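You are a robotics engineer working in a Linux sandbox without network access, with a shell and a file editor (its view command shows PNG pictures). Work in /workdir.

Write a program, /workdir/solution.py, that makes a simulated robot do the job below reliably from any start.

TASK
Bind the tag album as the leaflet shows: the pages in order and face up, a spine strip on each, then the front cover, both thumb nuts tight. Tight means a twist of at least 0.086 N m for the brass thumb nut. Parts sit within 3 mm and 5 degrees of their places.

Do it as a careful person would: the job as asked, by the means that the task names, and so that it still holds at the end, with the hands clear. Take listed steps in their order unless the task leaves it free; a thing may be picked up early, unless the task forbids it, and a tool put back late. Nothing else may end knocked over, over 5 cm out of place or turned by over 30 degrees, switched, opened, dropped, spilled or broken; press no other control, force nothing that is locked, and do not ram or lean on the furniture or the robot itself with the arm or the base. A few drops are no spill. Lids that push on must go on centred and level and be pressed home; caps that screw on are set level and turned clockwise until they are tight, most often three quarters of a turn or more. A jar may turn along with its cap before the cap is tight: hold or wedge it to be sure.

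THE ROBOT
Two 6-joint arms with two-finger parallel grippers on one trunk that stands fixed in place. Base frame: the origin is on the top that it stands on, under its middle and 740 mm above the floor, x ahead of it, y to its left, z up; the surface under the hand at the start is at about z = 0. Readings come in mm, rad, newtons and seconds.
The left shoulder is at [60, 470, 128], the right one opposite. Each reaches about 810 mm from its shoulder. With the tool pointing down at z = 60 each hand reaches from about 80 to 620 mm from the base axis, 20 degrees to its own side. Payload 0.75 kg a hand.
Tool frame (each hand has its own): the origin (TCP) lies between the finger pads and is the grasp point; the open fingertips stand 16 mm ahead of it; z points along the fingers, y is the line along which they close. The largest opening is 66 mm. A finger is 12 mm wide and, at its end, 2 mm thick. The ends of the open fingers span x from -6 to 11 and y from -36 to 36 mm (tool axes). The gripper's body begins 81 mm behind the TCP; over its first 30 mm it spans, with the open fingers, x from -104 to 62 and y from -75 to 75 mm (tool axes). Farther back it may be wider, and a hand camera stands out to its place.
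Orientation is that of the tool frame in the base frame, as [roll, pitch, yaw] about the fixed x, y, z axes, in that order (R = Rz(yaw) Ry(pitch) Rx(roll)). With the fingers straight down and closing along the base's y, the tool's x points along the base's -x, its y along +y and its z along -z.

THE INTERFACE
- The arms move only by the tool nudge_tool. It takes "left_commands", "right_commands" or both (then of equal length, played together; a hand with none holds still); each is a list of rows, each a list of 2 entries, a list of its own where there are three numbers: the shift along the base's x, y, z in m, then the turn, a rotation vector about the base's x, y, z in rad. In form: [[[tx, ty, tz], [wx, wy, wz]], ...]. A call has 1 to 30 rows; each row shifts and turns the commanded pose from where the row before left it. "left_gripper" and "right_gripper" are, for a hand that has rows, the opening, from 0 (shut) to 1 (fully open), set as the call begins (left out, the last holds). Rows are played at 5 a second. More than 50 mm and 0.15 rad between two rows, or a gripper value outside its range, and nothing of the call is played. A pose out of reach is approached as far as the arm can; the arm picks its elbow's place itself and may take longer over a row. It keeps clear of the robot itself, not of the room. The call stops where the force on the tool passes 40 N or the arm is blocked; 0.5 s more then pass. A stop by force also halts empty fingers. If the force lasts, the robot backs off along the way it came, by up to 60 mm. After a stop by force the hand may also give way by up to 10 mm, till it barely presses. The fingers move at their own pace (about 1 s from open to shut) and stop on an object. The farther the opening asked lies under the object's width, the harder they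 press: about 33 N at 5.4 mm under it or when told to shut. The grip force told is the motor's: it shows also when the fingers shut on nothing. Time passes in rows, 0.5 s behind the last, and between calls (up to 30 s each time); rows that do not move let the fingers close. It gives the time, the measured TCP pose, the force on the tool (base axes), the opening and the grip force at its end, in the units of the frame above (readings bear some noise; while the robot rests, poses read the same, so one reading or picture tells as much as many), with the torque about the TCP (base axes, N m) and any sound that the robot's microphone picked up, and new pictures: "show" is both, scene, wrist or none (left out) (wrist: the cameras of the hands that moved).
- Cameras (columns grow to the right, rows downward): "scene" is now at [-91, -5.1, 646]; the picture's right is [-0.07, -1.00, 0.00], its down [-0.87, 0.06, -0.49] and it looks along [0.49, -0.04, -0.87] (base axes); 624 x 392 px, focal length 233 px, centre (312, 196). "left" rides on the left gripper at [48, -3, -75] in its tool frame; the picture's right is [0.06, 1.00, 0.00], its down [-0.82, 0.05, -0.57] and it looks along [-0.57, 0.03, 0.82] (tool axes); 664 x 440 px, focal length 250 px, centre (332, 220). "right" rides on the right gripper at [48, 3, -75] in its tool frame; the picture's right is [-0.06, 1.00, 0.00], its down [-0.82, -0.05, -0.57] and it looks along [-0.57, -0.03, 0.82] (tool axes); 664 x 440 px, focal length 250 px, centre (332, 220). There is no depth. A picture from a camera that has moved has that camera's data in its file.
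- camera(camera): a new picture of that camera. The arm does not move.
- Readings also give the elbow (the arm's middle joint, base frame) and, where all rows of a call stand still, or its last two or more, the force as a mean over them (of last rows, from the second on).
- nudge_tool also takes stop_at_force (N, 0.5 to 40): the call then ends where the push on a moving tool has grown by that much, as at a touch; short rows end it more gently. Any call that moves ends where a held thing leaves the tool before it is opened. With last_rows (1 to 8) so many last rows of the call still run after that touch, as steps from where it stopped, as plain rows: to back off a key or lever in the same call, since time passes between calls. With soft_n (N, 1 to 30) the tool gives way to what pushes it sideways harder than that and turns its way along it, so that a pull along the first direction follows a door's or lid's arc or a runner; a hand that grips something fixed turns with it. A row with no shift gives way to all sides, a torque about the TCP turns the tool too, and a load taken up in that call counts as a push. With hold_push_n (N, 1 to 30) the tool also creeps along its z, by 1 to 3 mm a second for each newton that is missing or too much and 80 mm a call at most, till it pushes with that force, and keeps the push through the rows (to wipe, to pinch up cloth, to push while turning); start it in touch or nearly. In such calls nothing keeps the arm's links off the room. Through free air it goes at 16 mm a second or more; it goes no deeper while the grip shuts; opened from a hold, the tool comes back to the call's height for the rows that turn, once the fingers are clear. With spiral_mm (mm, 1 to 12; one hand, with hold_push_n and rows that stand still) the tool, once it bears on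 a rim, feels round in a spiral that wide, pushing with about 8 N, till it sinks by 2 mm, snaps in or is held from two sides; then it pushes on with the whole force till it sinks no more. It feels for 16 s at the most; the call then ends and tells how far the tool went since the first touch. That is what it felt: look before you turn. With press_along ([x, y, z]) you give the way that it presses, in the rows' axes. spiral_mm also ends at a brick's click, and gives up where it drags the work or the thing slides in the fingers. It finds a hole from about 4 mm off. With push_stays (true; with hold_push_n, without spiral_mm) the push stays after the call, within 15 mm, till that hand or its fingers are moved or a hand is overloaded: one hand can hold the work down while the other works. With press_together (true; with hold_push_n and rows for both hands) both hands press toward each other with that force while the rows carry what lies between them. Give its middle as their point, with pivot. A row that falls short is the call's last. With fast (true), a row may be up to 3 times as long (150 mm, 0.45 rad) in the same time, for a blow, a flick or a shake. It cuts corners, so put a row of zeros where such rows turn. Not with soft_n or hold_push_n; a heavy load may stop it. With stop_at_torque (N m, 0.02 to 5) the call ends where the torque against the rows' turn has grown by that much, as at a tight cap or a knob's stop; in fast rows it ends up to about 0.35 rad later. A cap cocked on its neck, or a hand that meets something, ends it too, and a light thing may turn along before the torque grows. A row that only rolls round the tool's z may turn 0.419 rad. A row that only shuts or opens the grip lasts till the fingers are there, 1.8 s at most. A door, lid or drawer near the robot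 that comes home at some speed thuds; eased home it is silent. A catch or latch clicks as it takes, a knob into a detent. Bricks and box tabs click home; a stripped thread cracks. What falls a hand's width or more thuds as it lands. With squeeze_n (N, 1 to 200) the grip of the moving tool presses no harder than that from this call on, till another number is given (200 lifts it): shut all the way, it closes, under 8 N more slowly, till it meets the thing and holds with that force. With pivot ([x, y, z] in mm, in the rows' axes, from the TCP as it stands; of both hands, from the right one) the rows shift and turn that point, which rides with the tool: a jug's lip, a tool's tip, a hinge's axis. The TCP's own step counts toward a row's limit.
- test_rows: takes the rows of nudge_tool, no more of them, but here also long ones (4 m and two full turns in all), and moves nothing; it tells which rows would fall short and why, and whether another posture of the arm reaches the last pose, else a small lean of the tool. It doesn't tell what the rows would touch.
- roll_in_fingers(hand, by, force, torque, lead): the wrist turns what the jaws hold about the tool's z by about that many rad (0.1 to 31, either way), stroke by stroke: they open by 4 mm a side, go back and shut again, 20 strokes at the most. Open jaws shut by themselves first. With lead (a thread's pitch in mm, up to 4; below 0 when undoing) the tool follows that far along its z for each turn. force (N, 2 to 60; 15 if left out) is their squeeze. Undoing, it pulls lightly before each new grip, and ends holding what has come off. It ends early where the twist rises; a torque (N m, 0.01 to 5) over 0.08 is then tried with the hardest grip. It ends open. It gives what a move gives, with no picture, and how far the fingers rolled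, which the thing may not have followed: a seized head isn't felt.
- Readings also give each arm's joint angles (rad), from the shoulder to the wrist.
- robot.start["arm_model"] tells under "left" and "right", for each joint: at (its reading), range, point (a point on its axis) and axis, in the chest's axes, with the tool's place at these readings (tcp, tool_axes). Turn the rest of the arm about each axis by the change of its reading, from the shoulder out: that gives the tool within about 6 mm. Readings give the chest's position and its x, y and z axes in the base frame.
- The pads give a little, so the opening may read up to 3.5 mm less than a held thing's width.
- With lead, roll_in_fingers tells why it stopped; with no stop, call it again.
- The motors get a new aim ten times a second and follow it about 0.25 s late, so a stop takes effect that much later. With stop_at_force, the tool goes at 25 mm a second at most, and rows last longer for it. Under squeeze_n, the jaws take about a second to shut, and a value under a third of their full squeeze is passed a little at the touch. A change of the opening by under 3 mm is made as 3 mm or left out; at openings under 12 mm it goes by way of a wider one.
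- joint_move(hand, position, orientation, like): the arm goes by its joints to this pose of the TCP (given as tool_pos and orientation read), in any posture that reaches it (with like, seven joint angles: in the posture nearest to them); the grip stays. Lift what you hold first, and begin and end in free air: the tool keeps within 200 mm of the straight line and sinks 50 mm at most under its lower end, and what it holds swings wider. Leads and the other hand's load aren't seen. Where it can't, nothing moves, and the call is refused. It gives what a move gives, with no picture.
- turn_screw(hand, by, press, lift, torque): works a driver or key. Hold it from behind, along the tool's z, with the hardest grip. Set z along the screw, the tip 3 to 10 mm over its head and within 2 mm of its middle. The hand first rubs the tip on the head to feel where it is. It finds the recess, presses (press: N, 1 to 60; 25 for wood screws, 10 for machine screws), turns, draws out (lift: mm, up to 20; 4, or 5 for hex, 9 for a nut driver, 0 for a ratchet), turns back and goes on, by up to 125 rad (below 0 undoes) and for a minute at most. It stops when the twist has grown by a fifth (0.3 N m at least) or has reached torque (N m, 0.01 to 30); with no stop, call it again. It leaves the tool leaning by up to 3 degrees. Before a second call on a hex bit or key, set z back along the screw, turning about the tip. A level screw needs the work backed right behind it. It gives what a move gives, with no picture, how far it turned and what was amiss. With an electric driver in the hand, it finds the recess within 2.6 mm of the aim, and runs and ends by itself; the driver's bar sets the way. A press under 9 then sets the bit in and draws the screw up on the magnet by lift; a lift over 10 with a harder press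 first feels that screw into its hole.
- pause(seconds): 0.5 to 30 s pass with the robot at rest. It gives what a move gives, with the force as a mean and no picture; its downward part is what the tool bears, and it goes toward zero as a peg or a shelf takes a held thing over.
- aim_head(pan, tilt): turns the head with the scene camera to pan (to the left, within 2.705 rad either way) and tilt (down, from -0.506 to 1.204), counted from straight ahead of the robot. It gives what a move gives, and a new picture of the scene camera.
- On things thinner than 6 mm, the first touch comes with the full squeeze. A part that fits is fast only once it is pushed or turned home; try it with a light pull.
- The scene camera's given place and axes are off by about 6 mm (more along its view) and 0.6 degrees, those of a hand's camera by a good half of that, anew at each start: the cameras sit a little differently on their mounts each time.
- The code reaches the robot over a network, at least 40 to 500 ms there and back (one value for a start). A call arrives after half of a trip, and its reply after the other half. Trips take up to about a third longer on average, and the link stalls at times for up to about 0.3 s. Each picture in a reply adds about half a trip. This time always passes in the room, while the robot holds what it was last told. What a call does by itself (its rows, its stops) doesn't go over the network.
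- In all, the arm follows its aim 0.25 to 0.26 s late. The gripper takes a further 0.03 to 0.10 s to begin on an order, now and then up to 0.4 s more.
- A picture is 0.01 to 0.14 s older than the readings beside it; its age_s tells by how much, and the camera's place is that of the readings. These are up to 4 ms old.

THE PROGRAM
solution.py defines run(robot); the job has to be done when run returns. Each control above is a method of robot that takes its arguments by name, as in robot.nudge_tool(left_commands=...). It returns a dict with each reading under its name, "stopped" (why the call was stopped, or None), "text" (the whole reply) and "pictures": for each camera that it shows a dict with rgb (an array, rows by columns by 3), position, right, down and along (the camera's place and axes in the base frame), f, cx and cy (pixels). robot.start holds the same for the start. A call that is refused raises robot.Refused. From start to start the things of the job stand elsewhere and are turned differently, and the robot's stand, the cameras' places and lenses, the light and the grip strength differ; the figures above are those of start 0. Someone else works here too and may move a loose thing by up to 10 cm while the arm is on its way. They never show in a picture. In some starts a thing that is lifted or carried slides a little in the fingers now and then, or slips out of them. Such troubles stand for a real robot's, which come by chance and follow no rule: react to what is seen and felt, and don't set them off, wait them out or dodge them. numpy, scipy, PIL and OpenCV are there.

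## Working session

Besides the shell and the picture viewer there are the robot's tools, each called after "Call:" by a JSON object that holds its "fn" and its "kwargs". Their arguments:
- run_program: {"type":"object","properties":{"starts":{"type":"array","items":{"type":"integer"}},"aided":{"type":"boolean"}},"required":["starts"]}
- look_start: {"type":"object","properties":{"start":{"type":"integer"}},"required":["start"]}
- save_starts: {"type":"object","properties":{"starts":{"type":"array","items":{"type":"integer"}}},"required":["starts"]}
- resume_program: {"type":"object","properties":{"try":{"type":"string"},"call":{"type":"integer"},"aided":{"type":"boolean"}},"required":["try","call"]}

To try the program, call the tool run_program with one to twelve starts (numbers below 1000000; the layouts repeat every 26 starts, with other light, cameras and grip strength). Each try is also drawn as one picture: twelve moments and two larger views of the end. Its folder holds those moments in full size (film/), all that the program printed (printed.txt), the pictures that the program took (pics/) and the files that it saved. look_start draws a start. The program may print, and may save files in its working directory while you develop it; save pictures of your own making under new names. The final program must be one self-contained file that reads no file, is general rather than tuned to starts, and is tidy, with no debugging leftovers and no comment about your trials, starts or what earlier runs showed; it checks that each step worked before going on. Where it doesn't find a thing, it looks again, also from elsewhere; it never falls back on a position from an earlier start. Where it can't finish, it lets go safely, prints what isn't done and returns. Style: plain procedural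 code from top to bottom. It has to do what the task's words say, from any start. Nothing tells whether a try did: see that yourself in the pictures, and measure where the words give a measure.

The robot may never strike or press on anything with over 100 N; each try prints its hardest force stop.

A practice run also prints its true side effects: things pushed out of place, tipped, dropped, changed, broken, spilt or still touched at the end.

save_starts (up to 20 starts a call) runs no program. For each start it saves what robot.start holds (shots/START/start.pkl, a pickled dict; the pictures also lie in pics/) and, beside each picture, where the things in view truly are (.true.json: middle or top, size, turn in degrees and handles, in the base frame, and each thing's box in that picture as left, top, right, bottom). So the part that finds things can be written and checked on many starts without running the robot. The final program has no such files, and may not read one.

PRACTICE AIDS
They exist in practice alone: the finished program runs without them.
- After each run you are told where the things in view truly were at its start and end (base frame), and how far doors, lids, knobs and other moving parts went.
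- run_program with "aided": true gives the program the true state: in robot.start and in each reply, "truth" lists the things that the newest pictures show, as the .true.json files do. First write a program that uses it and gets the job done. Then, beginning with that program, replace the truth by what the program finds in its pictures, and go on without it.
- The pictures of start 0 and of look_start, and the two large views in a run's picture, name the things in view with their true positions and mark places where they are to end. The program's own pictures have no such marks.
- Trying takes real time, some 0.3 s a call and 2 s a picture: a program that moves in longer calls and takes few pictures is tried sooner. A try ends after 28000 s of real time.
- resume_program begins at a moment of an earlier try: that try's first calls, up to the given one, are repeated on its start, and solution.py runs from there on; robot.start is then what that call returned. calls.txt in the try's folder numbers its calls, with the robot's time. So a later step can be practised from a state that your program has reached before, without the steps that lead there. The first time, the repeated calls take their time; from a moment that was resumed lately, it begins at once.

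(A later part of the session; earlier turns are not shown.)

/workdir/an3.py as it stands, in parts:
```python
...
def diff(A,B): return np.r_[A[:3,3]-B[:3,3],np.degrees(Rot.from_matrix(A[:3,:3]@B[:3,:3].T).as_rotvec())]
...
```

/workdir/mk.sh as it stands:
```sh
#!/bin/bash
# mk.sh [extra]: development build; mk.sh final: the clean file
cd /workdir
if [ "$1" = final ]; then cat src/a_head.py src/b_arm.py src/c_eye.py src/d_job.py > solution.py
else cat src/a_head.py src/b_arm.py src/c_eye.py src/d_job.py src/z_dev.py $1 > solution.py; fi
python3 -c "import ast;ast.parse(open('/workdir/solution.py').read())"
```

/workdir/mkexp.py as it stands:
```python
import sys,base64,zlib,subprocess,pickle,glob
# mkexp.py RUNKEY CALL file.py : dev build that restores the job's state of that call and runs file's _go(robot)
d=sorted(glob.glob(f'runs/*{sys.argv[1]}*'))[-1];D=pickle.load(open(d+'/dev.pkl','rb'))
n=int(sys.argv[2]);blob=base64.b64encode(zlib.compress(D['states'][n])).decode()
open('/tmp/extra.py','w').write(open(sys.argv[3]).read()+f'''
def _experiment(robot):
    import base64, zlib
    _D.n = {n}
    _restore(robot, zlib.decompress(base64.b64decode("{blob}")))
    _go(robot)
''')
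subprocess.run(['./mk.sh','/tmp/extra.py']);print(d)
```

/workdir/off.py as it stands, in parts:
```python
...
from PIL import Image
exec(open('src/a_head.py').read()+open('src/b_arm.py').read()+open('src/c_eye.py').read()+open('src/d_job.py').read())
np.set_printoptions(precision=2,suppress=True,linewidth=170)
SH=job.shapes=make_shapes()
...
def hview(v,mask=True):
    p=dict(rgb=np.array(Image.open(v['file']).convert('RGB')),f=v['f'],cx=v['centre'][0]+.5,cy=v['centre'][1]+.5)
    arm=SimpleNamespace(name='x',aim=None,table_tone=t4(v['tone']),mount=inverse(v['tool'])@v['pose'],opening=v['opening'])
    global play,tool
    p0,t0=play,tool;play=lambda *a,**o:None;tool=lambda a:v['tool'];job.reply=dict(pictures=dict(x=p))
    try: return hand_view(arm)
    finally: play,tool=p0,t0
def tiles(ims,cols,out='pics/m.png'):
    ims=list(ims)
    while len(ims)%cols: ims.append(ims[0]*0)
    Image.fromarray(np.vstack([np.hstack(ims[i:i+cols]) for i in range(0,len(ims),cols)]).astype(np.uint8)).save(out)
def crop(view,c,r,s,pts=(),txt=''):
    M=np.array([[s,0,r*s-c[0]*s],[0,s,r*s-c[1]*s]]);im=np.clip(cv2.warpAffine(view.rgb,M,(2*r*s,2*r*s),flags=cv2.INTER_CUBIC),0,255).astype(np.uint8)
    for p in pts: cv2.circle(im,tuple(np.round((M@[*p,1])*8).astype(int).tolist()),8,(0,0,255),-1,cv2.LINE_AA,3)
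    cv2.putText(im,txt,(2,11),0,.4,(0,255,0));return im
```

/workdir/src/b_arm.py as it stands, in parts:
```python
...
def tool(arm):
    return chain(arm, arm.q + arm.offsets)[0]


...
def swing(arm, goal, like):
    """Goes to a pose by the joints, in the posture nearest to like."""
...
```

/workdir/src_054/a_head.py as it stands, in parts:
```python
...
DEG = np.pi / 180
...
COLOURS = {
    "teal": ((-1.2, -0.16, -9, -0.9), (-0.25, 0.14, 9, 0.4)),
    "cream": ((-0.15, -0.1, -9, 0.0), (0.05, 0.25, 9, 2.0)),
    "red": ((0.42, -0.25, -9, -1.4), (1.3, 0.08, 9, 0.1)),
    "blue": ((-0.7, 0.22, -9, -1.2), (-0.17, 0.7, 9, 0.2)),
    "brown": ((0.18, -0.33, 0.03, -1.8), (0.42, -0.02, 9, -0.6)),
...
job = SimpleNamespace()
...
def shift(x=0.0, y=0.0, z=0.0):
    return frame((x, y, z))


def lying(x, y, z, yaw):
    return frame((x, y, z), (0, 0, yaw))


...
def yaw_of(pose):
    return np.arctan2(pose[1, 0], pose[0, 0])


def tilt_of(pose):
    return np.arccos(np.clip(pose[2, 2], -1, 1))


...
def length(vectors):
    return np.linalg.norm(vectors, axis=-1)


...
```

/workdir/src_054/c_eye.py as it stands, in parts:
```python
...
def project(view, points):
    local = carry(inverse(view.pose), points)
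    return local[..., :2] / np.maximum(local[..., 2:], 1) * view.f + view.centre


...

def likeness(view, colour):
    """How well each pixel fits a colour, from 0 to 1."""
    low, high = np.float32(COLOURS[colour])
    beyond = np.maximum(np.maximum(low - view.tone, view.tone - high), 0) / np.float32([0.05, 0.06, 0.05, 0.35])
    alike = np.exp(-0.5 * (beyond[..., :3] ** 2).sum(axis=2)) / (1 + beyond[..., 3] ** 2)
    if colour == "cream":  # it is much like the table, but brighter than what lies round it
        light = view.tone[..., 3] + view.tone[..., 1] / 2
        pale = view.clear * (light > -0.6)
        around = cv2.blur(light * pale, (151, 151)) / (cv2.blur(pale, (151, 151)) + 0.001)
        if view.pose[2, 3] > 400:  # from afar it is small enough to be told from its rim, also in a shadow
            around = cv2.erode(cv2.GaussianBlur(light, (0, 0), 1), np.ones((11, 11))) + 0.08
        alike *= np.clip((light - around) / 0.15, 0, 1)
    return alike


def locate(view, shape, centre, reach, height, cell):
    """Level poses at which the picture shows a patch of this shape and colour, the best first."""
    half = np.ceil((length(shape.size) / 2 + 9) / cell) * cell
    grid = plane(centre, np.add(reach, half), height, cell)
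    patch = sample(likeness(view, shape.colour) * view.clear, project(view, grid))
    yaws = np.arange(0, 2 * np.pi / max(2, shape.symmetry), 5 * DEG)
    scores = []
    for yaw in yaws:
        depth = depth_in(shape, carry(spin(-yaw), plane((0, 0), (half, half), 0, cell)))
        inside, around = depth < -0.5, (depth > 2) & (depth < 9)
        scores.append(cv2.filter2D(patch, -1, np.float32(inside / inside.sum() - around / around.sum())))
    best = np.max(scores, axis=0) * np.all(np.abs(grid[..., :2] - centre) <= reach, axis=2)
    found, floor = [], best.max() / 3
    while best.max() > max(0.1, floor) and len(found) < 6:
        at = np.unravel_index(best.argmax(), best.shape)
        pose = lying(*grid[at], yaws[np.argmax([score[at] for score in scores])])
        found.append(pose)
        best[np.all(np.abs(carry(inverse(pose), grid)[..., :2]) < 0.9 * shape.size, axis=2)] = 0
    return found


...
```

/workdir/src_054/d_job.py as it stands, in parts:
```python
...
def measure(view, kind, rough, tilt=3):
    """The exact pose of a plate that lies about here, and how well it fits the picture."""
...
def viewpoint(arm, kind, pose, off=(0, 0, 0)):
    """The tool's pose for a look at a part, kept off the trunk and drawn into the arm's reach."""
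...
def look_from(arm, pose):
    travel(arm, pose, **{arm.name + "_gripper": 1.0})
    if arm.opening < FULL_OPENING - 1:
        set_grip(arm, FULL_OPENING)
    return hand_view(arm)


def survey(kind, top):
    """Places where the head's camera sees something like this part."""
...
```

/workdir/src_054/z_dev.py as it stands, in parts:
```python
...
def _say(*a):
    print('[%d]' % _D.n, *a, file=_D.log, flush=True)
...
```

View /workdir/pics/m.png

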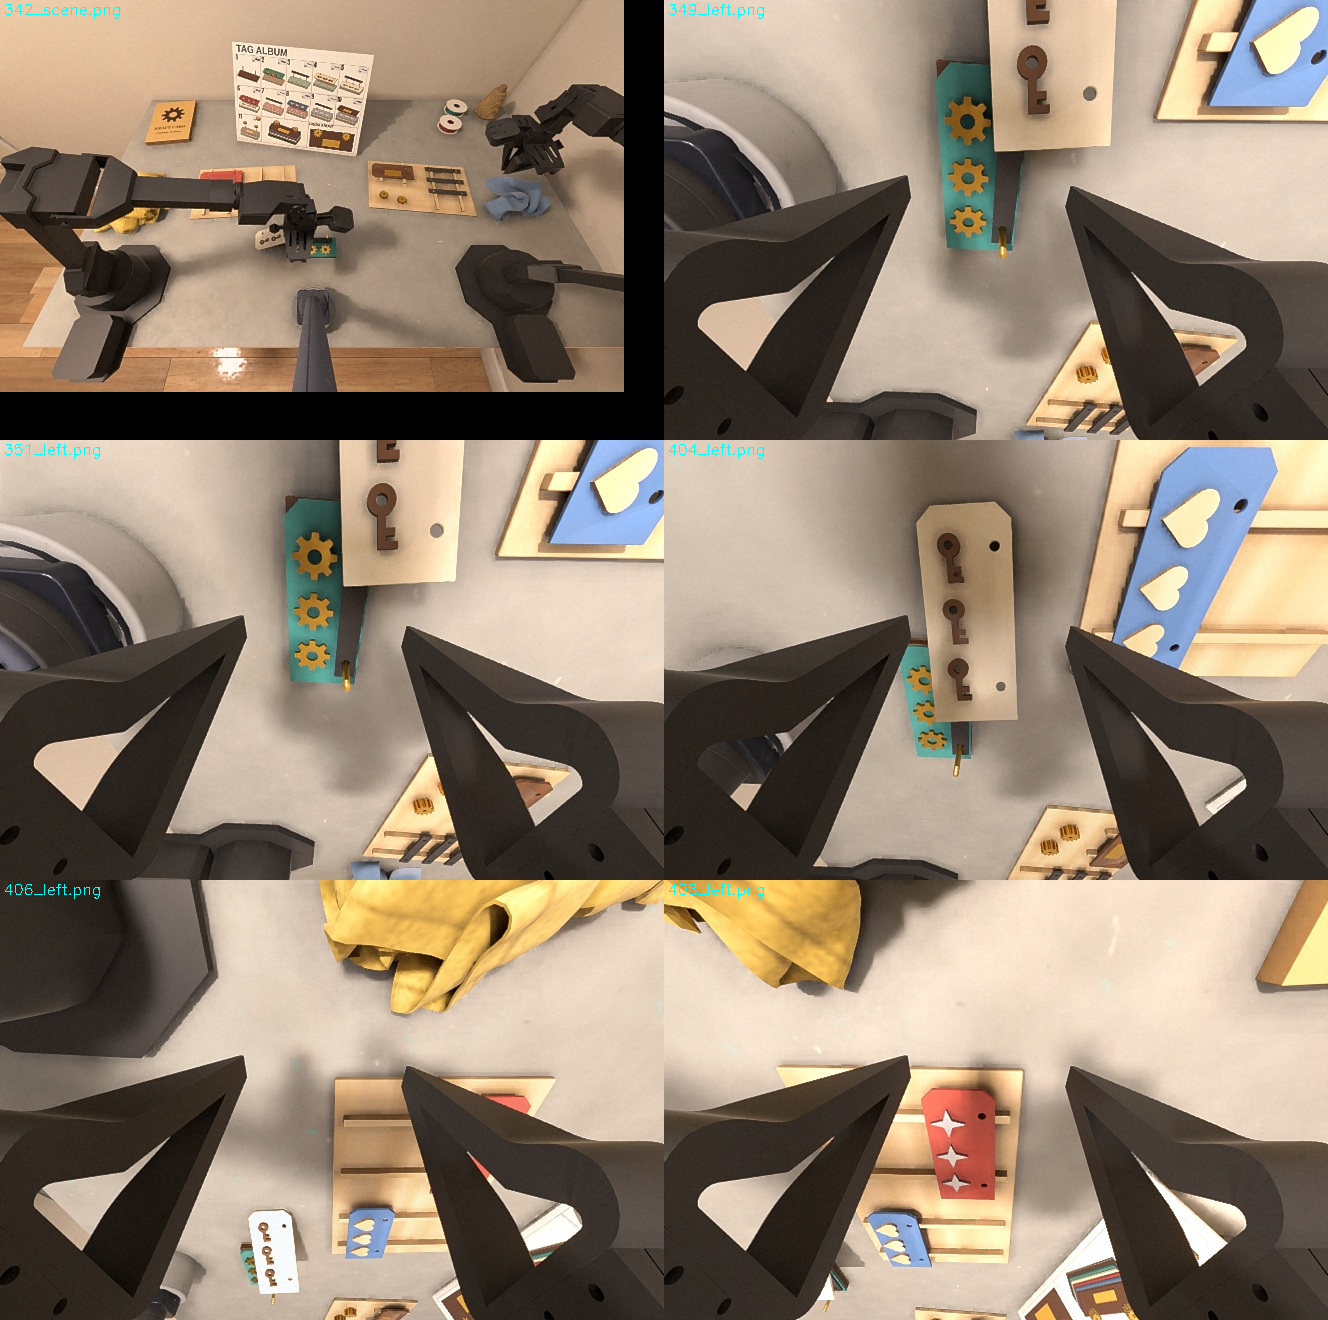

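```bash
cd /workdir; cat > ld.py <<'E'
import pickle,glob,os,collections
def load(key):
    d=sorted(glob.glob(f'runs/*{key}*'))[-1];D=pickle.load(open(d+'/dev.pkl','rb'))
    num=lambda f:int(os.path.basename(f).split('_')[0])
    F=sorted(glob.glob(d+'/pics/*.png'),key=num)
    c=collections.Counter(map(num,F));F=[f for f in F if c[num(f)]==1]
    for name in('left','right','scene'):
        V=[v for v in D['views'] if v['name']==name];G=[f for f in F if f.endswith(name+'.png') and num(f)>1]
        for v,f in zip(V[::-1],G[::-1]) if len(V)!=len(G) and not 'stress' in key and c.most_common(2)[-1][1]==1 else zip(V,G): v['file']=f
    return D
E
cat > /tmp/a.py <<'E'
exec(open('off.py').read())
D=load('056_start19')
for v in D['views']:
    if 300<v['n']<372: print(v['n'],v['name'],v.get('file','')[-14:],end='; ')
v=[v for v in D['views'] if v['n']==360][0];view=hview(v)
al=likeness(view,'cream')
near=lying(197,93,17,-np.pi/2)
for r in locate(view,SH['cream page'],near[:2,3],(130,130),17,2):
    p,s=measure(view,'cream page',r);print(r[:3,3],yaw_of(r)/DEG,p[:3,3],tilt_of(p)/DEG,s)
p,s=measure(view,'cream page',near);print('near',p[:3,3],tilt_of(p)/DEG,s)
tiles([view.rgb,np.dstack([al*255]*3)],2)
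E
python3 /tmp/a.py
```

```text
309 left s/349_left.png; 311 left s/351_left.png; 314 scene /355_scene.png; 317 right /358_right.png; 319 right /360_right.png; 321 right /362_right.png; 323 right /364_right.png; 325 right /366_right.png; 327 right /368_right.png; 329 right /371_right.png; 331 right /373_right.png; 333 right /375_right.png; 336 left s/378_left.png; 338 left s/380_left.png; 340 left s/383_left.png; 342 left s/385_left.png; 344 left s/387_left.png; 346 left s/389_left.png; 348 left s/391_left.png; 350 left s/393_left.png; 352 left s/395_left.png; 354 left s/397_left.png; 356 left s/400_left.png; 358 scene /402_scene.png; 360 left s/404_left.png; 362 left s/406_left.png; 364 left s/408_left.png; 367 right /411_right.png; 370 left s/415_left.png; [205.  55.  17.] 75.0 [204.71  51.72   7.07] 12.054031692525209 0.23404255319148937
[105.  99.  17.] 169.99999999999997 [98.03 98.93 14.86] 3.9141784716168133 0.0
[267. 161.  17.] 144.99999999999997 [264.45 158.91  25.4 ] 36.245506708223765 0.29133858267716534
[123. -37.  17.] 110.0 [125.04 -36.73  16.5 ] 0.10328699915763105 0.256198347107438
[ 95. 151.  17.] 105.0 [ 93.47 156.38  17.05] 0.027012013684799534 0.027777777777777776
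near [196.27  94.22   6.26] 54.227156473555716 0.5604395604395604
```

View /workdir/pics/m.png

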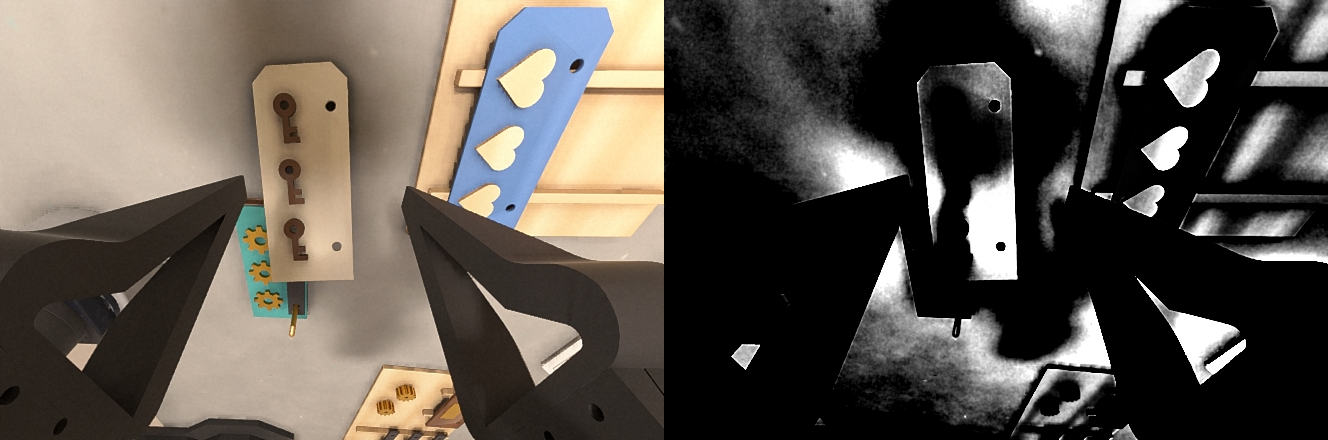

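```bash
cd /workdir; grep -H "DROP nut" runs/*/dev.txt | cut -c1-230; grep -H "ROLLED" runs/*/dev.txt | cut -c1-150; grep -c DROP runs/*/dev.txt | grep -v ":0"; grep -H "DROP strip" runs/*/dev.txt | sed 's/([^)]*|[^)]*)//' | cut -c1-190
```

```text
runs/050_start18/dev.txt:[479] DROP nut (292.7 -245.2 80.0 | 179.28 0.17 -86.05) [([297.0, -208.0, 13.0], 0), ([287.0, -255.0, 13.0], 0)]
runs/050_start18/dev.txt:[511] DROP nut (183.1 -45.6 82.5 | 179.61 -0.43 -87.72) [([296.0, -208.0, 13.0], 0), ([207.0, -54.0, 7.0], 180)]
runs/050_start18/dev.txt:[550] DROP nut (165.2 -9.3 73.4 | 179.83 -0.27 -87.09) [([162.0, -20.0, 43.0], 1), ([207.0, -54.0, 7.0], 180)]
runs/050_start18/dev.txt:[587] DROP nut (165.9 -10.5 70.8 | 179.93 -0.68 -87.37) [([163.0, -17.0, 43.0], 1), ([207.0, -54.0, 7.0], 180)]
runs/050_start18/dev.txt:[624] DROP nut (165.8 -9.4 71.6 | -179.68 -0.41 -87.49) [([163.0, -19.0, 43.0], 1), ([207.0, -54.0, 7.0], 180)]
runs/050_start18/dev.txt:[665] DROP nut (165.0 -8.9 71.5 | -179.51 -0.24 -87.21) [([163.0, -17.0, 43.0], 1), ([207.0, -54.0, 7.0], 180)]
runs/054_start18/dev.txt:[797] ROLLED (140.3 -230.0 13.0 | -0.09 -0.17 -89.62)
runs/033_start10/dev.txt:3
runs/033_start11/dev.txt:6
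runs/050_start18/dev.txt:6
runs/056_start19/dev.txt:4
runs/056_start20/dev.txt:8
runs/033_start10/dev.txt:[182] DROP strip 
runs/033_start11/dev.txt:[160] DROP strip 
runs/033_start11/dev.txt:[292] DROP strip 
runs/056_start19/dev.txt:[193] DROP strip  [([201.0, -151.0, 2.0], -92.0, 0), ([327.0, -407.0, 16.0], -96.0, 0), ([369.0, -411.0, 16.0], -96.0, 0), ([411.0, -415.0, 16.0], -96.0, 0)]
runs/056_start20/dev.txt:[195] DROP strip  [([162.0, -15.0, 16.0], -96.0, 14), ([312.0, -360.0, 16.0], -98.0, 0), ([354.0, -366.0, 16.0], -98.0, 0), ([395.0, -372.0, 16.0], -98.0, 0)]
runs/056_start20/dev.txt:[806] DROP strip  [([152.0, -19.0, 17.0], -92.0, 0), ([312.0, -360.0, 16.0], -98.0, 0), ([213.0, -95.0, 2.0], -95.0, 0)]
runs/056_start20/dev.txt:[1034] DROP strip  [([151.0, -20.0, 16.0], -93.0, 0), ([202.0, -108.0, 2.0], -96.0, 0)]
```

```bash
cd /workdir; ls -d runs/05[0-6]*; grep -n -B22 -A3 "ROLLED" runs/054_start18/dev.txt | cut -c1-170; head -3 runs/054_start18/calls.txt; cat src/e6.py src/e10.py
```

```text
runs/050_start18
runs/051_start19
runs/051_start20
runs/051_start21
runs/051_start22
runs/052_start18
runs/053_start18
runs/054_start18
runs/055_start109
runs/055_start110
runs/055_start113
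runs/055_start116
runs/055_start24
runs/055_start25
runs/056_start19
runs/056_start20
17-[741] failed the nut had to be laid better
18-[742] before release tips [ 138.48 -230.92   67.01] [ 1.27 -0.22  2.33 -0.06  1.06 -0.34] 33.5 [([159.0, -45.0, 48.0], -104.0, 0), ([135.0, -236.0, 7.0], -74.0, 180)]
19-[745] released tips [ 137.82 -230.87   88.23] [ 1.27 -0.26  2.29 -0.06  1.14 -0.34] 43.7 [([159.0, -45.0, 48.0], -104.0, 0), ([135.0, -236.0, 7.0], -74.0, 180)]
20-[746] == set_nut [0]
21-[748]   fit None 0.58 [-1.63 -0.04 -6.15] [-0.34 -0.49 -4.61]
22-[748]   fit None 0.92 [ 0.24  0.27 -0.88] [-0.4   0.23  0.43]
23-[748]   fit None 0.61 [-1.6   0.53 -6.34] [-0.8  -0.11  5.41]
24-[748]   nut [(140.3 -229.7 12.1 | -0.40 0.24 -89.57) 0.92]
25-[748]   fit None 0.54 [ 0.03  0.01 -0.  ] [-0.11 -0.15 -5.05]
26-[748]   fit None 0.88 [ 0.26  0.   -0.01] [-0.09 -0.17 -0.05]
27-[748]   fit None 0.54 [ 0.03  0.02 -0.  ] [-0.13 -0.09  4.89]
28-[748]   nut [(140.3 -230.0 13.0 | -0.09 -0.17 -89.62) 0.88]
29-[759]   descend False z 17.7 [-0.16 -0.28 -2.13] [-0.29 -0.39  0.58] F [0.8, 0.9, 2.4]
30-[760]    opening 23.8
31-[769]   descend False z 21.6 [-0.46 -0.31 -0.62] [-0.09  1.86  1.14] F [0.7, 1.7, 4.6]
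32-[770] before release tips [ 140.63 -231.08   11.01] [ 1.38  0.34  1.99 -0.21  1.45 -0.12] 23.8 [([159.0, -45.0, 48.0], -104.0, 0), ([136.0, -235.0, 13.0], -37.0, 101)]
33-[773] released tips [ 139.54 -231.33   71.35] [ 1.38  0.22  1.94 -0.2   1.63 -0.14] 34.7 [([159.0, -45.0, 48.0], -104.0, 0), ([136.0, -233.0, 13.0], -1.0, 90)]
34-[783]   descend True z 25.7 [ 0.4  -0.27 -0.16] [-0.07 -0.28  0.03] F [-0.1, 0.3, 2.2]
35-[784]    opening 23.8
36-[792]   descend False z 16.6 [ 0.72  0.11 -3.42] [0.55 1.23 0.8 ] F [0.6, 0.0, -0.4]
37-[793] before release tips [ 139.46 -231.29    8.7 ] [ 1.38  0.36  1.99 -0.2   1.46 -0.13] 23.8 [([159.0, -45.0, 48.0], -104.0, 0), ([135.0, -235.0, 8.0], 76.0, 8)]
38-[796] released tips [ 138.88 -230.7    72.47] [ 1.38  0.22  1.93 -0.2   1.65 -0.15] 34.7 [([159.0, -45.0, 48.0], -104.0, 0), ([135.0, -234.0, 7.0], 75.0, 0)]
39:[797] ROLLED (140.3 -230.0 13.0 | -0.09 -0.17 -89.62)
40-[797] set_nut TROUBLE the nut had to be laid better
41-[797] failed the nut had to be laid better
42-[798] before release tips [ 138.78 -230.74   73.19] [ 1.38  0.22  1.93 -0.2   1.65 -0.15] 65.5 [([159.0, -45.0, 48.0], -104.0, 0), ([135.0, -234.0, 7.0], 75.0, 0)]
1 1.4 s aim_head
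2 2.5 s joint_move
3 9.3 s nudge_tool
def _go(robot):
    level = job.bound
    _say(see_through(bind, is_bound, ORDER[level], level))
_rel = release
def release(arm):
    def rep(l):
        play(arm, [arm.aim], show='both')
        _say(l, 'tips', carry(tool(arm), TIPS), arm.q, arm.opening, [(t['centre'], t['yaw'], t['tilt']) for t in job.reply['truth'] if 'nut' in t['name']])
    rep('before release'); _rel(arm); rep('released')
def _go(robot):
    clear_hands()
    job.places['nut'] = [lying(207, -54, 13, 0)]
    for _ in range(4):
        try:
            set_nut(0); break
        except Trouble as t: _say('failed', t); clear_hands()
    _say(nut_is_set(0))
```

```bash
cd /workdir; cp -r src src_056; sed -i "s/D\['states'\]\[n\]/D['states'][int(sys.argv[4]) if len(sys.argv)>4 else n]/" mkexp.py
cat > src/e11.py <<'E'
def _go(robot):
    arm = job.arms[1]
    swing(arm, shift(z=30) @ tool(arm), arm.q)
    for dx, dy, yaw in ((0, 0, -90), (0, 0, -45), (0, 0, -135), (40, 0, -90), (0, 60, -90), (0, -50, -90), (60, 80, -90)):
        look_from(arm, viewpoint(arm, "nut", lying(140 + dx, -231 + dy, 13, yaw * DEG)))
        _say([(t['centre'], t['yaw'], t['tilt']) for t in job.reply['truth'] if 'nut' in t['name']])
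    _say(survey("nut", 13))
E
python3 mkexp.py 054_start18 773 src/e11.py 746; wc -l runs/054_start18/calls.txt
```

```text
runs/054_start18
842 runs/054_start18/calls.txt
```

Call:
{"fn": "resume_program", "kwargs": {"try": "runs/054_start18", "call": 773, "aided": true}}

```text
start 18: the program ran to its end; ended at 1467 s after 17 calls; force stops 0; side effects: none; picture: runs/057_start18/film.png
truly, at the start (base frame, mm): album back with two posts middle [374.0, -50.0, 23.0], turned -81.0 degrees; black spine strip middle [282.0, -400.0, 16.0], turned -90.0 degrees; teal tag page middle [390.0, 144.0, 17.0], turned -90.0 degrees; black spine strip middle [324.0, -400.0, 16.0], turned -90.0 degrees; cream tag page middle [304.0, 304.0, 17.0], turned -90.0 degrees; black spine strip middle [366.0, -400.0, 16.0], turned -90.0 degrees; red tag page middle [390.0, 304.0, 17.0], turned -90.0 degrees; black spine strip middle [408.0, -400.0, 16.0], turned -90.0 degrees; blue tag page middle [304.0, 144.0, 17.0], turned -90.0 degrees; album front cover middle [388.0, -240.0, 16.0], turned -90.0 degrees; brass thumb nut middle [297.0, -208.0, 13.0], turned -90.0 degrees; brass thumb nut middle [293.0, -262.0, 13.0], turned -100.0 degrees; album parts board middle [345.0, -320.0, 7.0], turned -90.0 degrees; tag page board middle [347.0, 224.0, 7.0], turned -90.0 degrees; tag album leaflet middle [587.0, -108.0, 133.0], turned -87.0 degrees; napkin middle [300.0, -603.0, 20.0], its own corners [[291.0, -515.0, 1.0], [278.0, -585.0, 6.0], [290.0, -707.0, 1.0], [381.0, -543.0, 1.0]], 24% lying open
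truly, at the end (base frame, mm): album back with two posts middle [142.0, -3.0, 23.0], turned -89.0 degrees; teal tag page middle [142.0, -3.0, 12.0], turned -89.0 degrees; cream tag page middle [142.0, -3.0, 18.0], turned -89.0 degrees; red tag page middle [142.0, -3.0, 24.0], turned -89.0 degrees; blue tag page middle [142.0, -3.0, 30.0], turned -89.0 degrees; album front cover middle [142.0, -3.0, 35.0], turned -90.0 degrees; brass thumb nut middle [159.0, -45.0, 48.0], turned -104.0 degrees; brass thumb nut middle [136.0, -233.0, 13.0], turned -1.0 degrees; rumpled yellow t-shirt middle [290.0, 524.0, 28.0], its own corners (two of the hem, then the upper outer ends) [[227.0, 542.0, 2.0], [256.0, 455.0, 2.0], [286.0, 428.0, 1.0], [246.0, 606.0, 1.0]], the middle of its top edge [389.0, 503.0, 2.0], 20% lying open; napkin middle [300.0, -603.0, 20.0], its own corners [[291.0, -515.0, 1.0], [278.0, -585.0, 6.0], [290.0, -707.0, 1.0], [381.0, -543.0, 1.0]], 24% lying open; album parts board middle [344.0, -320.0, 7.0], turned -90.0 degrees; tag page board middle [347.0, 224.0, 7.0], turned -90.0 degrees; red ribbon reel middle [625.0, -500.0, 12.0], turned -90.0 degrees; pad of kraft card middle [645.0, 520.0, 9.0], turned -83.0 degrees
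```

```bash
cd /workdir; cat runs/057_start18/dev.txt | cut -c1-200; cat > /tmp/a.py <<'E'
exec(open('off.py').read())
D=load('057_start18');ims=[]
for v in D['views']:
    if v['name']=='scene': continue
    view=hview(v);c=project(view,np.array([140.,-229,13]))
    ims.append(crop(view,c,40,3,txt=str(v['n'])))
    view.rgb=np.dstack([likeness(view,'brass')*255]*3);ims.append(crop(view,c,40,3))
tiles(ims,6)
E
python3 /tmp/a.py
```

```text
[776] [([159.0, -45.0, 48.0], -104.0, 0), ([136.0, -233.0, 13.0], -1.0, 90)]
[778] [([159.0, -45.0, 48.0], -104.0, 0), ([136.0, -233.0, 13.0], -1.0, 90)]
[780] [([159.0, -45.0, 48.0], -104.0, 0), ([136.0, -233.0, 13.0], -1.0, 90)]
[782] [([159.0, -45.0, 48.0], -104.0, 0), ([136.0, -233.0, 13.0], -1.0, 90)]
[784] [([159.0, -45.0, 48.0], -104.0, 0), ([136.0, -233.0, 13.0], -1.0, 90)]
[786] [([159.0, -45.0, 48.0], -104.0, 0), ([136.0, -233.0, 13.0], -1.0, 90)]
[788] [([159.0, -45.0, 48.0], -104.0, 0), ([136.0, -233.0, 13.0], -1.0, 90)]
[790] survey nut [(125, -240), (290, 420), (230, 465), (203, 504), (377, 486), (203, 534)]
[790] [array([[   0.,    1.,    0.,  125.],
       [  -1.,    0.,    0., -240.],
       [   0.,    0.,    1.,   13.],
       [   0.,    0.,    0.,    1.]]), array([[  0.,   1.,   0., 290.],
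       [ -1.,   0.,   0., 420.],
       [  0.,   0.,   1.,  13.],
       [  0.,   0.,   0.,   1.]]), array([[  0.,   1.,   0., 230.],
       [ -1.,   0.,   0., 465.],
       [  0.,   0.,   1.,  13.],
       [  0.,   0.,   0.,   1.]]), array([[  0.,   1.,   0., 203.],
       [ -1.,   0.,   0., 504.],
       [  0.,   0.,   1.,  13.],
       [  0.,   0.,   0.,   1.]]), array([[  0.,   1.,   0., 377.],
       [ -1.,   0.,   0., 486.],
       [  0.,   0.,   1.,  13.],
       [  0.,   0.,   0.,   1.]]), array([[  0.,   1.,   0., 203.],
       [ -1.,   0.,   0., 534.],
       [  0.,   0.,   1.,  13.],
       [  0.,   0.,   0.,   1.]])]
```

View /workdir/pics/m.png

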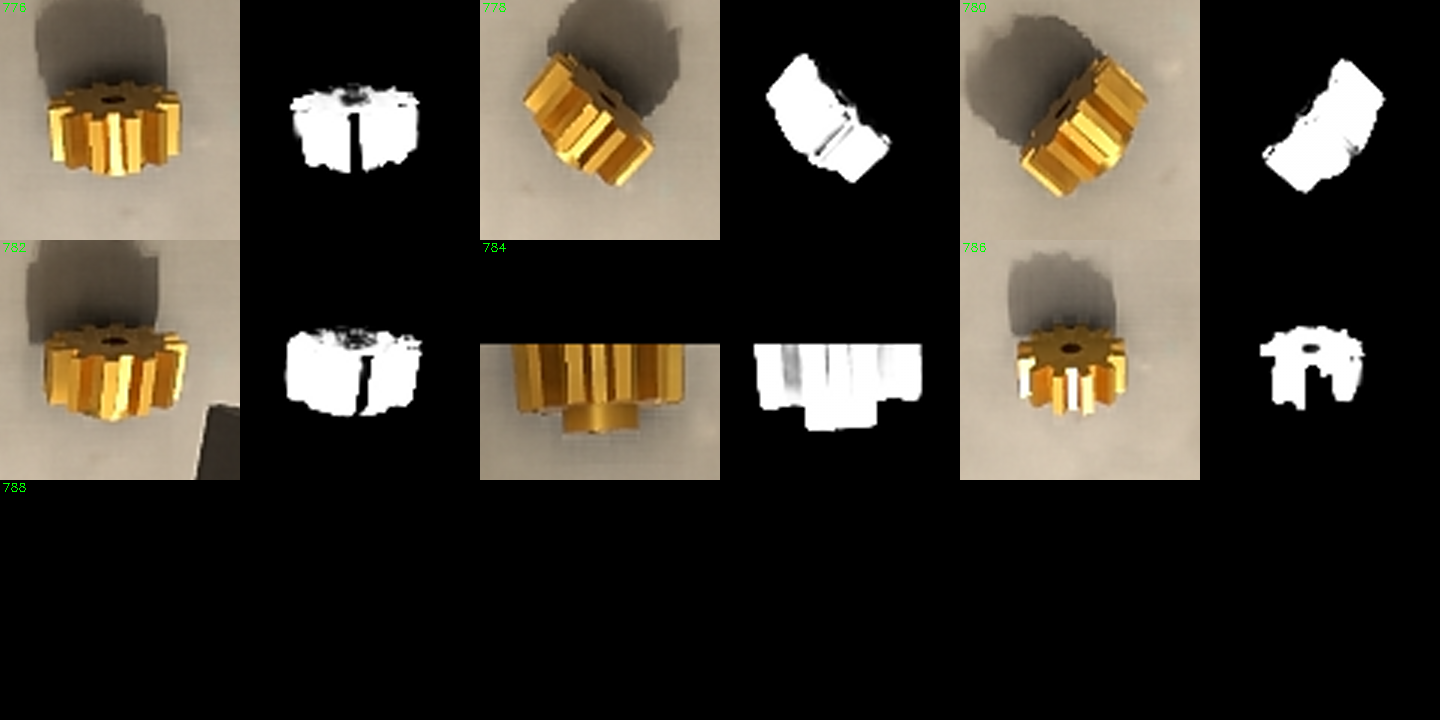

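```bash
cd /workdir; grep -l "cream page" runs/0[3-5]*/dev.txt | wc -l; grep -H "measure cream" runs/0[3-5]*/dev.txt | awk '{z=$7+0; s=$NF+0; if (s>0.68 && (z<12 || z>22)) print}' | cut -c1-130 | head -20
cat > /tmp/a.py <<'E'
exec(open('off.py').read())
from scipy.fft import dctn, idctn
def unshaded(light, t=0.03):
    gx, gy = np.diff(light, axis=1, append=light[:, -1:]), np.diff(light, axis=0, append=light[-1:])
    sharp = cv2.dilate(np.uint8(np.hypot(gx, gy) > t), np.ones((3,3)))
    div = np.diff(gx * sharp, axis=1, prepend=0) + np.diff(gy * sharp, axis=0, prepend=0)
    ky, kx = (2 * np.cos(np.pi * np.arange(n) / n) - 2 for n in light.shape)
    return np.float32(idctn(dctn(div) / (ky[:, None] + kx - 1e-4)))
D=load('056_start19');ims=[]
for n in (360,352,399):
    v=[v for v in D['views'] if v['n']==n][0];view=hview(v)
    light = view.tone[..., 3] + view.tone[..., 1] / 2
    ims.append(view.rgb)
    l=cv2.GaussianBlur(light,(0,0),1)
    u=unshaded(l,0.025)
    pale = view.clear * (light > -0.8)
    around = cv2.blur(u * pale, (151, 151)) / (cv2.blur(pale, (151, 151)) + 0.001)
    ims.append(np.dstack([np.clip((u-around)/0.3+.3,0,1)*255]*3))
tiles(ims,2)
E
python3 /tmp/a.py
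```

```text
33
runs/034_start10/dev.txt:[284]   measure cream page [(120.4 23.4 8.3 | 15.87 0.67 -88.45) 0.77]
runs/034_start10/dev.txt:[286]   measure cream page [(120.3 27.0 11.4 | 19.77 -0.14 -88.62) 0.95]
runs/034_start10/dev.txt:[300]   measure cream page [(120.2 27.0 11.1 | 19.88 -0.12 -88.61) 0.95]
runs/034_start10/dev.txt:[317]   measure cream page [(118.9 26.4 6.2 | 8.37 -1.99 91.37) 0.77]
runs/034_start10/dev.txt:[319]   measure cream page [(117.2 25.6 10.8 | 18.40 -0.19 -88.56) 0.95]
runs/034_start10/dev.txt:[333]   measure cream page [(117.1 26.0 10.7 | 18.32 -0.16 -88.55) 0.95]
runs/034_start10/dev.txt:[351]   measure cream page [(116.9 26.9 10.3 | -18.40 -0.54 90.02) 0.80]
runs/034_start10/dev.txt:[353]   measure cream page [(117.1 29.3 10.9 | 18.62 -0.07 -90.12) 0.96]
runs/034_start10/dev.txt:[366]   measure cream page [(116.8 29.4 10.8 | 18.70 -0.15 -90.03) 0.95]
runs/034_start10/dev.txt:[383]   measure cream page [(116.1 26.9 10.2 | -17.98 -0.67 89.93) 0.83]
runs/034_start10/dev.txt:[385]   measure cream page [(116.5 29.0 10.9 | 18.41 -0.11 -90.09) 0.95]
runs/034_start10/dev.txt:[399]   measure cream page [(116.2 28.8 10.5 | 18.36 -0.23 -90.04) 0.96]
runs/034_start10/dev.txt:[417]   measure cream page [(116.2 26.0 9.9 | -17.72 -0.50 89.77) 0.78]
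runs/034_start10/dev.txt:[419]   measure cream page [(116.4 28.3 10.6 | 18.25 -0.03 -90.14) 0.94]
runs/034_start10/dev.txt:[433]   measure cream page [(116.4 28.5 10.7 | 18.19 -0.20 -90.21) 0.95]
runs/034_start10/dev.txt:[450]   measure cream page [(115.3 26.2 9.1 | -16.80 0.12 89.78) 0.81]
runs/034_start10/dev.txt:[452]   measure cream page [(115.3 27.7 10.6 | 17.89 -0.13 -90.18) 0.95]
runs/034_start10/dev.txt:[466]   measure cream page [(115.5 27.8 10.6 | 17.92 -0.04 -90.26) 0.96]
runs/034_start10/dev.txt:[484]   measure cream page [(98.9 146.2 3.2 | 0.26 0.45 -96.92) 0.97]
runs/034_start10/dev.txt:[486]   measure cream page [(99.3 146.6 3.0 | 0.33 0.21 -96.92) 0.98]
```

View /workdir/pics/m.png

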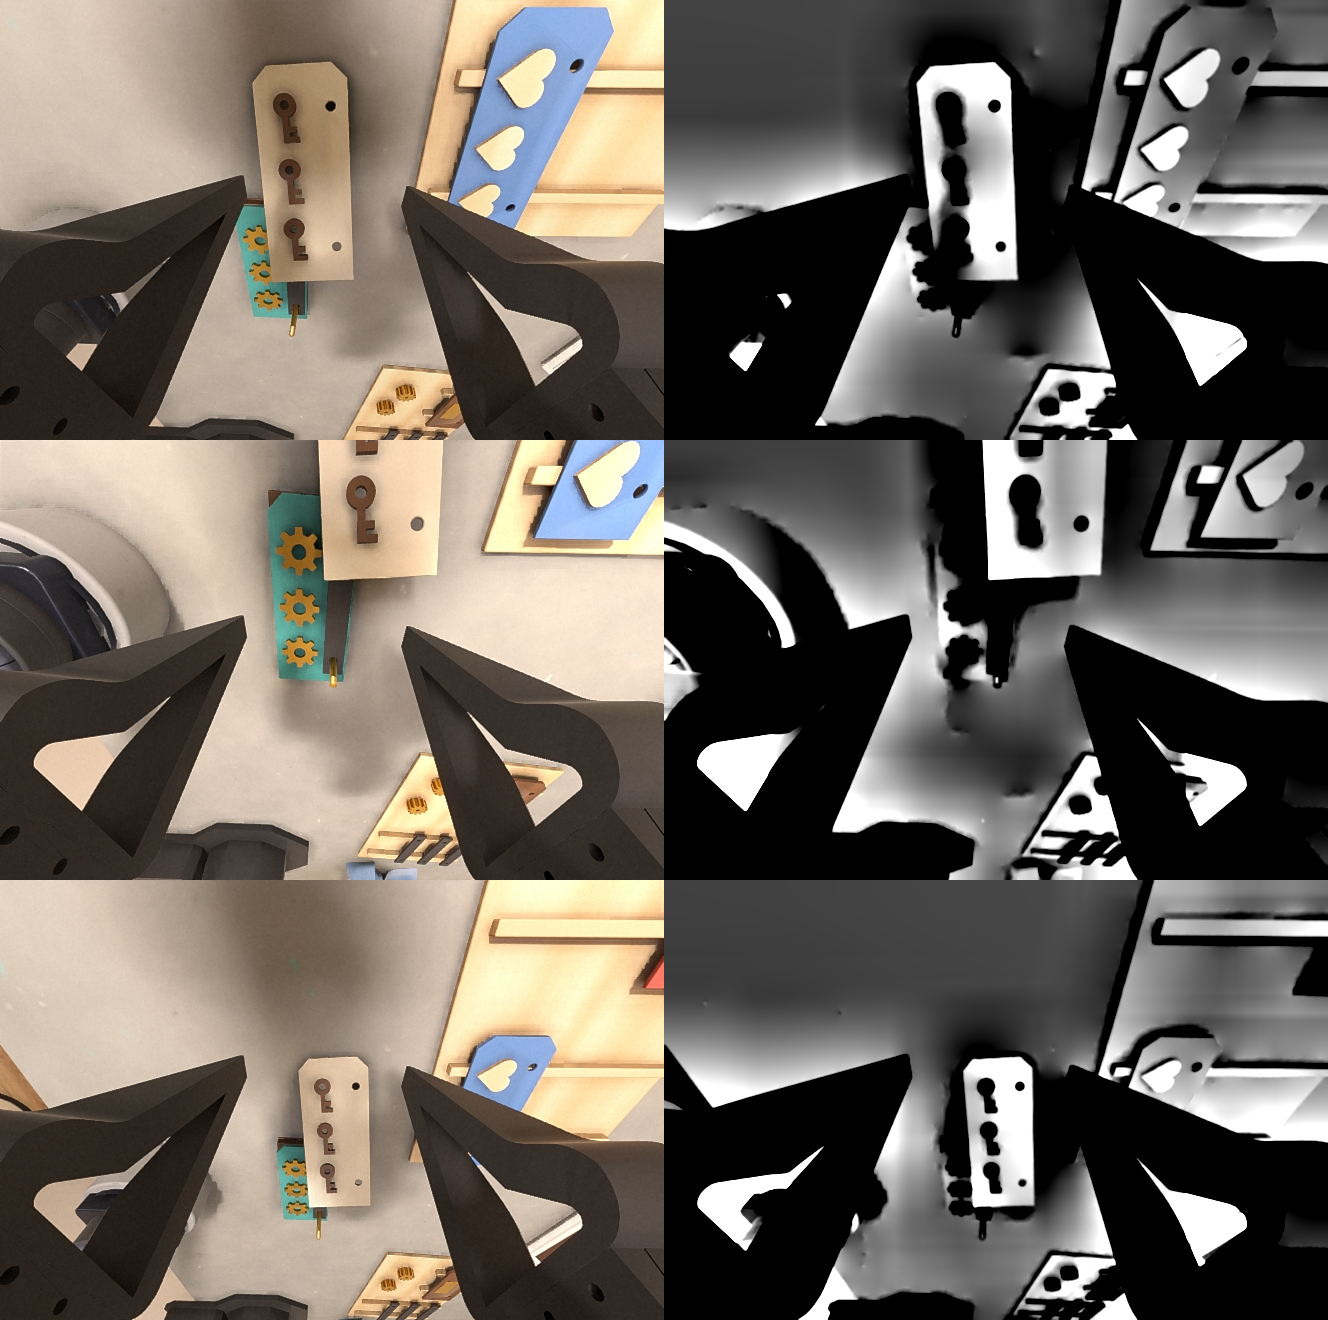

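```bash
cd /workdir; python3 - <<'E'
s=open('src/c_eye.py').read()
old=s[s.index('def likeness(view, colour):'):s.index('def locate(view')]
new='''def without_shadows(light, clear):
    """A picture's brightness, rebuilt from its sharp steps alone."""
    smooth = cv2.GaussianBlur(light, (0, 0), 1)
    across, down = np.diff(smooth, axis=1, append=smooth[:, -1:]), np.diff(smooth, axis=0, append=smooth[-1:])
    sharp = cv2.dilate(np.uint8(np.hypot(across, down) > 0.025), np.ones((3, 3))) * clear
    sources = np.diff(across * sharp, axis=1, prepend=0) + np.diff(down * sharp, axis=0, prepend=0)
    rows, columns = (2 - 2 * np.cos(np.pi * np.arange(count) / count) for count in light.shape)
    return np.float32(idctn(dctn(-sources) / (rows[:, None] + columns + 0.0001)))


def likeness(view, colour):
    """How well each pixel fits a colour, from 0 to 1."""
    low, high = np.float32(COLOURS[colour])
    beyond = np.maximum(np.maximum(low - view.tone, view.tone - high), 0) / np.float32([0.05, 0.06, 0.05, 0.35])
    alike = np.exp(-0.5 * (beyond[..., :3] ** 2).sum(axis=2)) / (1 + beyond[..., 3] ** 2)
    if colour == "cream":  # it is much like the table, but brighter than what lies round it
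        light = view.tone[..., 3] + view.tone[..., 1] / 2
        if view.pose[2, 3] > 400:  # from afar it is small enough to be told from its rim, also in a shadow
            brighter = light - cv2.erode(cv2.GaussianBlur(light, (0, 0), 1), np.ones((11, 11))) - 0.08
        else:
            pale = view.clear * (light > -0.6)
            brighter = np.max([each - cv2.blur(each * pale, (151, 151)) / (cv2.blur(pale, (151, 151)) + 0.001)
                               for each in (light, without_shadows(light, view.clear))][MODE], axis=0)
        alike *= np.clip(brighter / 0.15, 0, 1)
    return alike


'''
open('/tmp/lk.py','w').write(new)
E
cat > /tmp/a.py <<'E'
exec(open('off.py').read())
from scipy.fft import dctn, idctn
exec(open('/tmp/lk.py').read())
import re
keys=sys.argv[1].split(',')
for key in keys:
    D=load(key);d=sorted(glob.glob(f'runs/*{key}*'))[-1]
    best_={}
    for l in open(d+'/dev.txt'):
        m=re.match(r'\[(\d+)\]   measure cream page \[\((\S+) (\S+) (\S+) \| (\S+) (\S+) (\S+)\) (\S+)\]',l)
        if m:
            g=list(map(float,m.groups()))
            if g[-1]>best_.get(int(g[0]),[0])[-1]: best_[int(g[0])]=g[1:]
    todo=[(n,g) for n,g in best_.items() if g[-1]>.68][:4]
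    if key=='056_start19': todo+=[(n,[197,93,17,0,0,0,0]) for n in (352,354,360,397,399,401)]
    for n,g in todo:
        v=[v for v in D['views'] if v['n']==n and v['name']!='scene'][0];view=hview(v);out=[]
        for MODE in (slice(0,1),slice(1,2),slice(0,2)):
            rs=locate(view,SH['cream page'],np.array(g[:2])+(20,-20),(130,130),17,2)
            k=min(range(len(rs)),key=lambda i:length(rs[i][:2,3]-g[:2])) if rs else None
            if k is None: out.append('none');continue
            p,s=measure(view,'cream page',rs[k]);out.append('%d/%d d%3.0f z%3.0f t%2.0f %.2f'%(k,len(rs),length(rs[k][:2,3]-g[:2]),p[2,3],tilt_of(p)/DEG,s))
        print(key,n,'z%3.0f %.2f'%(g[2],g[-1]),' | '.join(out),flush=True)
E
(python3 /tmp/a.py 056_start19,055_start24,055_start25,055_start109,051_start19,051_start20 > /tmp/o1 2>&1 &  python3 /tmp/a.py 034_start10,055_start110,055_start113,055_start116,051_start21,051_start22,056_start20 >/tmp/o2 2>&1; wait); cat /tmp/o1 /tmp/o2
```

```text
056_start19 289 z 17 0.95 0/4 d  2 z 17 t 1 0.95 | 0/2 d  2 z 17 t 1 0.95 | 0/4 d  3 z 17 t 1 0.94
056_start19 370 z 18 0.72 2/3 d 28 z  5 t 3 0.69 | 2/4 d 22 z 30 t17 0.75 | 2/3 d 28 z  5 t 3 0.69
056_start19 391 z 22 0.71 2/6 d 25 z 22 t39 0.35 | 2/4 d 22 z 15 t27 0.00 | 2/6 d 31 z 15 t31 0.33
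056_start19 571 z 28 0.69 0/6 d 62 z 20 t 1 0.51 | 0/5 d 74 z  6 t47 0.73 | 2/6 d 51 z  5 t17 0.35
056_start19 352 z 17 0.00 2/3 d 36 z 17 t 3 0.30 | 0/2 d 38 z 19 t12 0.45 | 1/4 d 36 z 12 t 2 0.31
056_start19 354 z 17 0.00 2/4 d 49 z-10 t21 0.36 | 0/2 d 42 z 16 t 3 0.40 | 1/3 d 36 z 18 t 4 0.26
056_start19 360 z 17 0.00 0/6 d 39 z  7 t12 0.23 | 0/3 d 30 z  4 t48 0.44 | 0/6 d 32 z 37 t22 0.59
056_start19 397 z 17 0.00 3/6 d 17 z 10 t 4 0.35 | 0/3 d 30 z 38 t23 0.61 | 0/5 d 30 z 38 t23 0.61
056_start19 399 z 17 0.00 2/6 d 11 z  2 t49 0.57 | 0/4 d 15 z 28 t22 0.98 | 0/6 d 15 z 28 t22 0.98
056_start19 401 z 17 0.00 0/6 d 23 z 28 t21 0.79 | 0/4 d 24 z 24 t13 0.63 | 0/6 d 24 z 27 t21 0.79
055_start24 180 z 18 0.96 0/3 d  2 z 17 t 1 0.96 | 0/3 d  2 z 17 t 1 0.96 | 0/3 d  2 z 17 t 1 0.96
055_start25 158 z 20 0.95 0/4 d  2 z 20 t 1 0.95 | 0/3 d  2 z 20 t 1 0.96 | 0/4 d  2 z 20 t 1 0.95
055_start109 159 z 19 0.98 0/3 d  2 z 19 t 1 0.98 | 0/2 d  2 z 19 t 1 0.98 | 0/3 d  2 z 19 t 1 0.98
051_start19 154 z 16 0.95 0/4 d  2 z 17 t 0 0.95 | 0/2 d  0 z 17 t 0 0.95 | 0/3 d  2 z 17 t 0 0.95
051_start20 163 z 18 0.97 0/4 d  3 z 19 t 0 0.97 | 0/2 d  2 z 19 t 0 0.97 | 0/3 d  2 z 19 t 0 0.97
034_start10 264 z 12 0.84 0/3 d  6 z 12 t21 0.85 | 0/1 d  6 z 12 t21 0.85 | 0/2 d  6 z 12 t21 0.85
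034_start10 266 z 12 0.96 0/2 d  4 z 13 t21 0.96 | 0/1 d  4 z 13 t21 0.96 | 0/2 d  4 z 13 t21 0.96
034_start10 284 z  8 0.77 0/5 d 10 z 10 t19 0.90 | 0/3 d  8 z 10 t19 0.90 | 0/5 d 10 z 10 t19 0.90
034_start10 286 z 11 0.95 0/2 d  2 z 11 t20 0.95 | 0/1 d  2 z 11 t20 0.95 | 0/2 d  2 z 11 t20 0.95
055_start110 161 z 19 0.97 0/4 d  2 z 19 t 0 0.97 | 0/2 d  2 z 19 t 0 0.97 | 0/4 d  2 z 19 t 0 0.98
055_start113 189 z 16 0.96 0/6 d  0 z 17 t 1 0.96 | 0/3 d  2 z 17 t 1 0.95 | 0/6 d  0 z 17 t 1 0.96
055_start113 212 z 30 0.72 4/6 d 61 z 17 t 2 0.00 | 3/5 d 53 z  7 t15 0.00 | 3/6 d 61 z 17 t 2 0.80
055_start113 229 z 16 0.96 0/5 d 18 z 16 t 1 0.96 | 0/3 d  8 z 16 t 1 0.95 | 0/5 d 14 z 16 t 1 0.95
055_start113 231 z 16 0.95 0/5 d  2 z 16 t 1 0.95 | 0/3 d  0 z 16 t 1 0.95 | 0/4 d  2 z 16 t 1 0.95
055_start116 162 z 19 0.97 0/4 d  2 z 19 t 1 0.98 | 0/2 d  2 z 19 t 1 0.98 | 0/4 d  2 z 19 t 1 0.98
051_start21 161 z 18 0.96 0/3 d  2 z 18 t 1 0.96 | 0/3 d  2 z 18 t 1 0.96 | 0/3 d  2 z 18 t 1 0.96
051_start22 175 z 20 0.94 0/4 d  2 z 20 t 0 0.94 | 0/4 d  2 z 20 t 0 0.94 | 0/4 d  2 z 20 t 0 0.94
056_start20 286 z 19 0.96 0/4 d  2 z 19 t 1 0.96 | 0/2 d  2 z 19 t 1 0.96 | 0/3 d  2 z 19 t 1 0.96
056_start20 312 z 21 0.69 1/4 d 26 z  3 t30 0.23 | 0/4 d 34 z  5 t22 0.65 | 1/3 d 28 z  1 t21 0.49
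056_start20 318 z 13 0.97 0/4 d  3 z 13 t20 0.97 | 0/3 d  4 z 13 t20 0.97 | 0/4 d  3 z 13 t20 0.97
056_start20 339 z 14 0.96 0/4 d  3 z 14 t22 0.96 | 0/2 d  2 z 14 t22 0.96 | 0/4 d  3 z 14 t22 0.96
```

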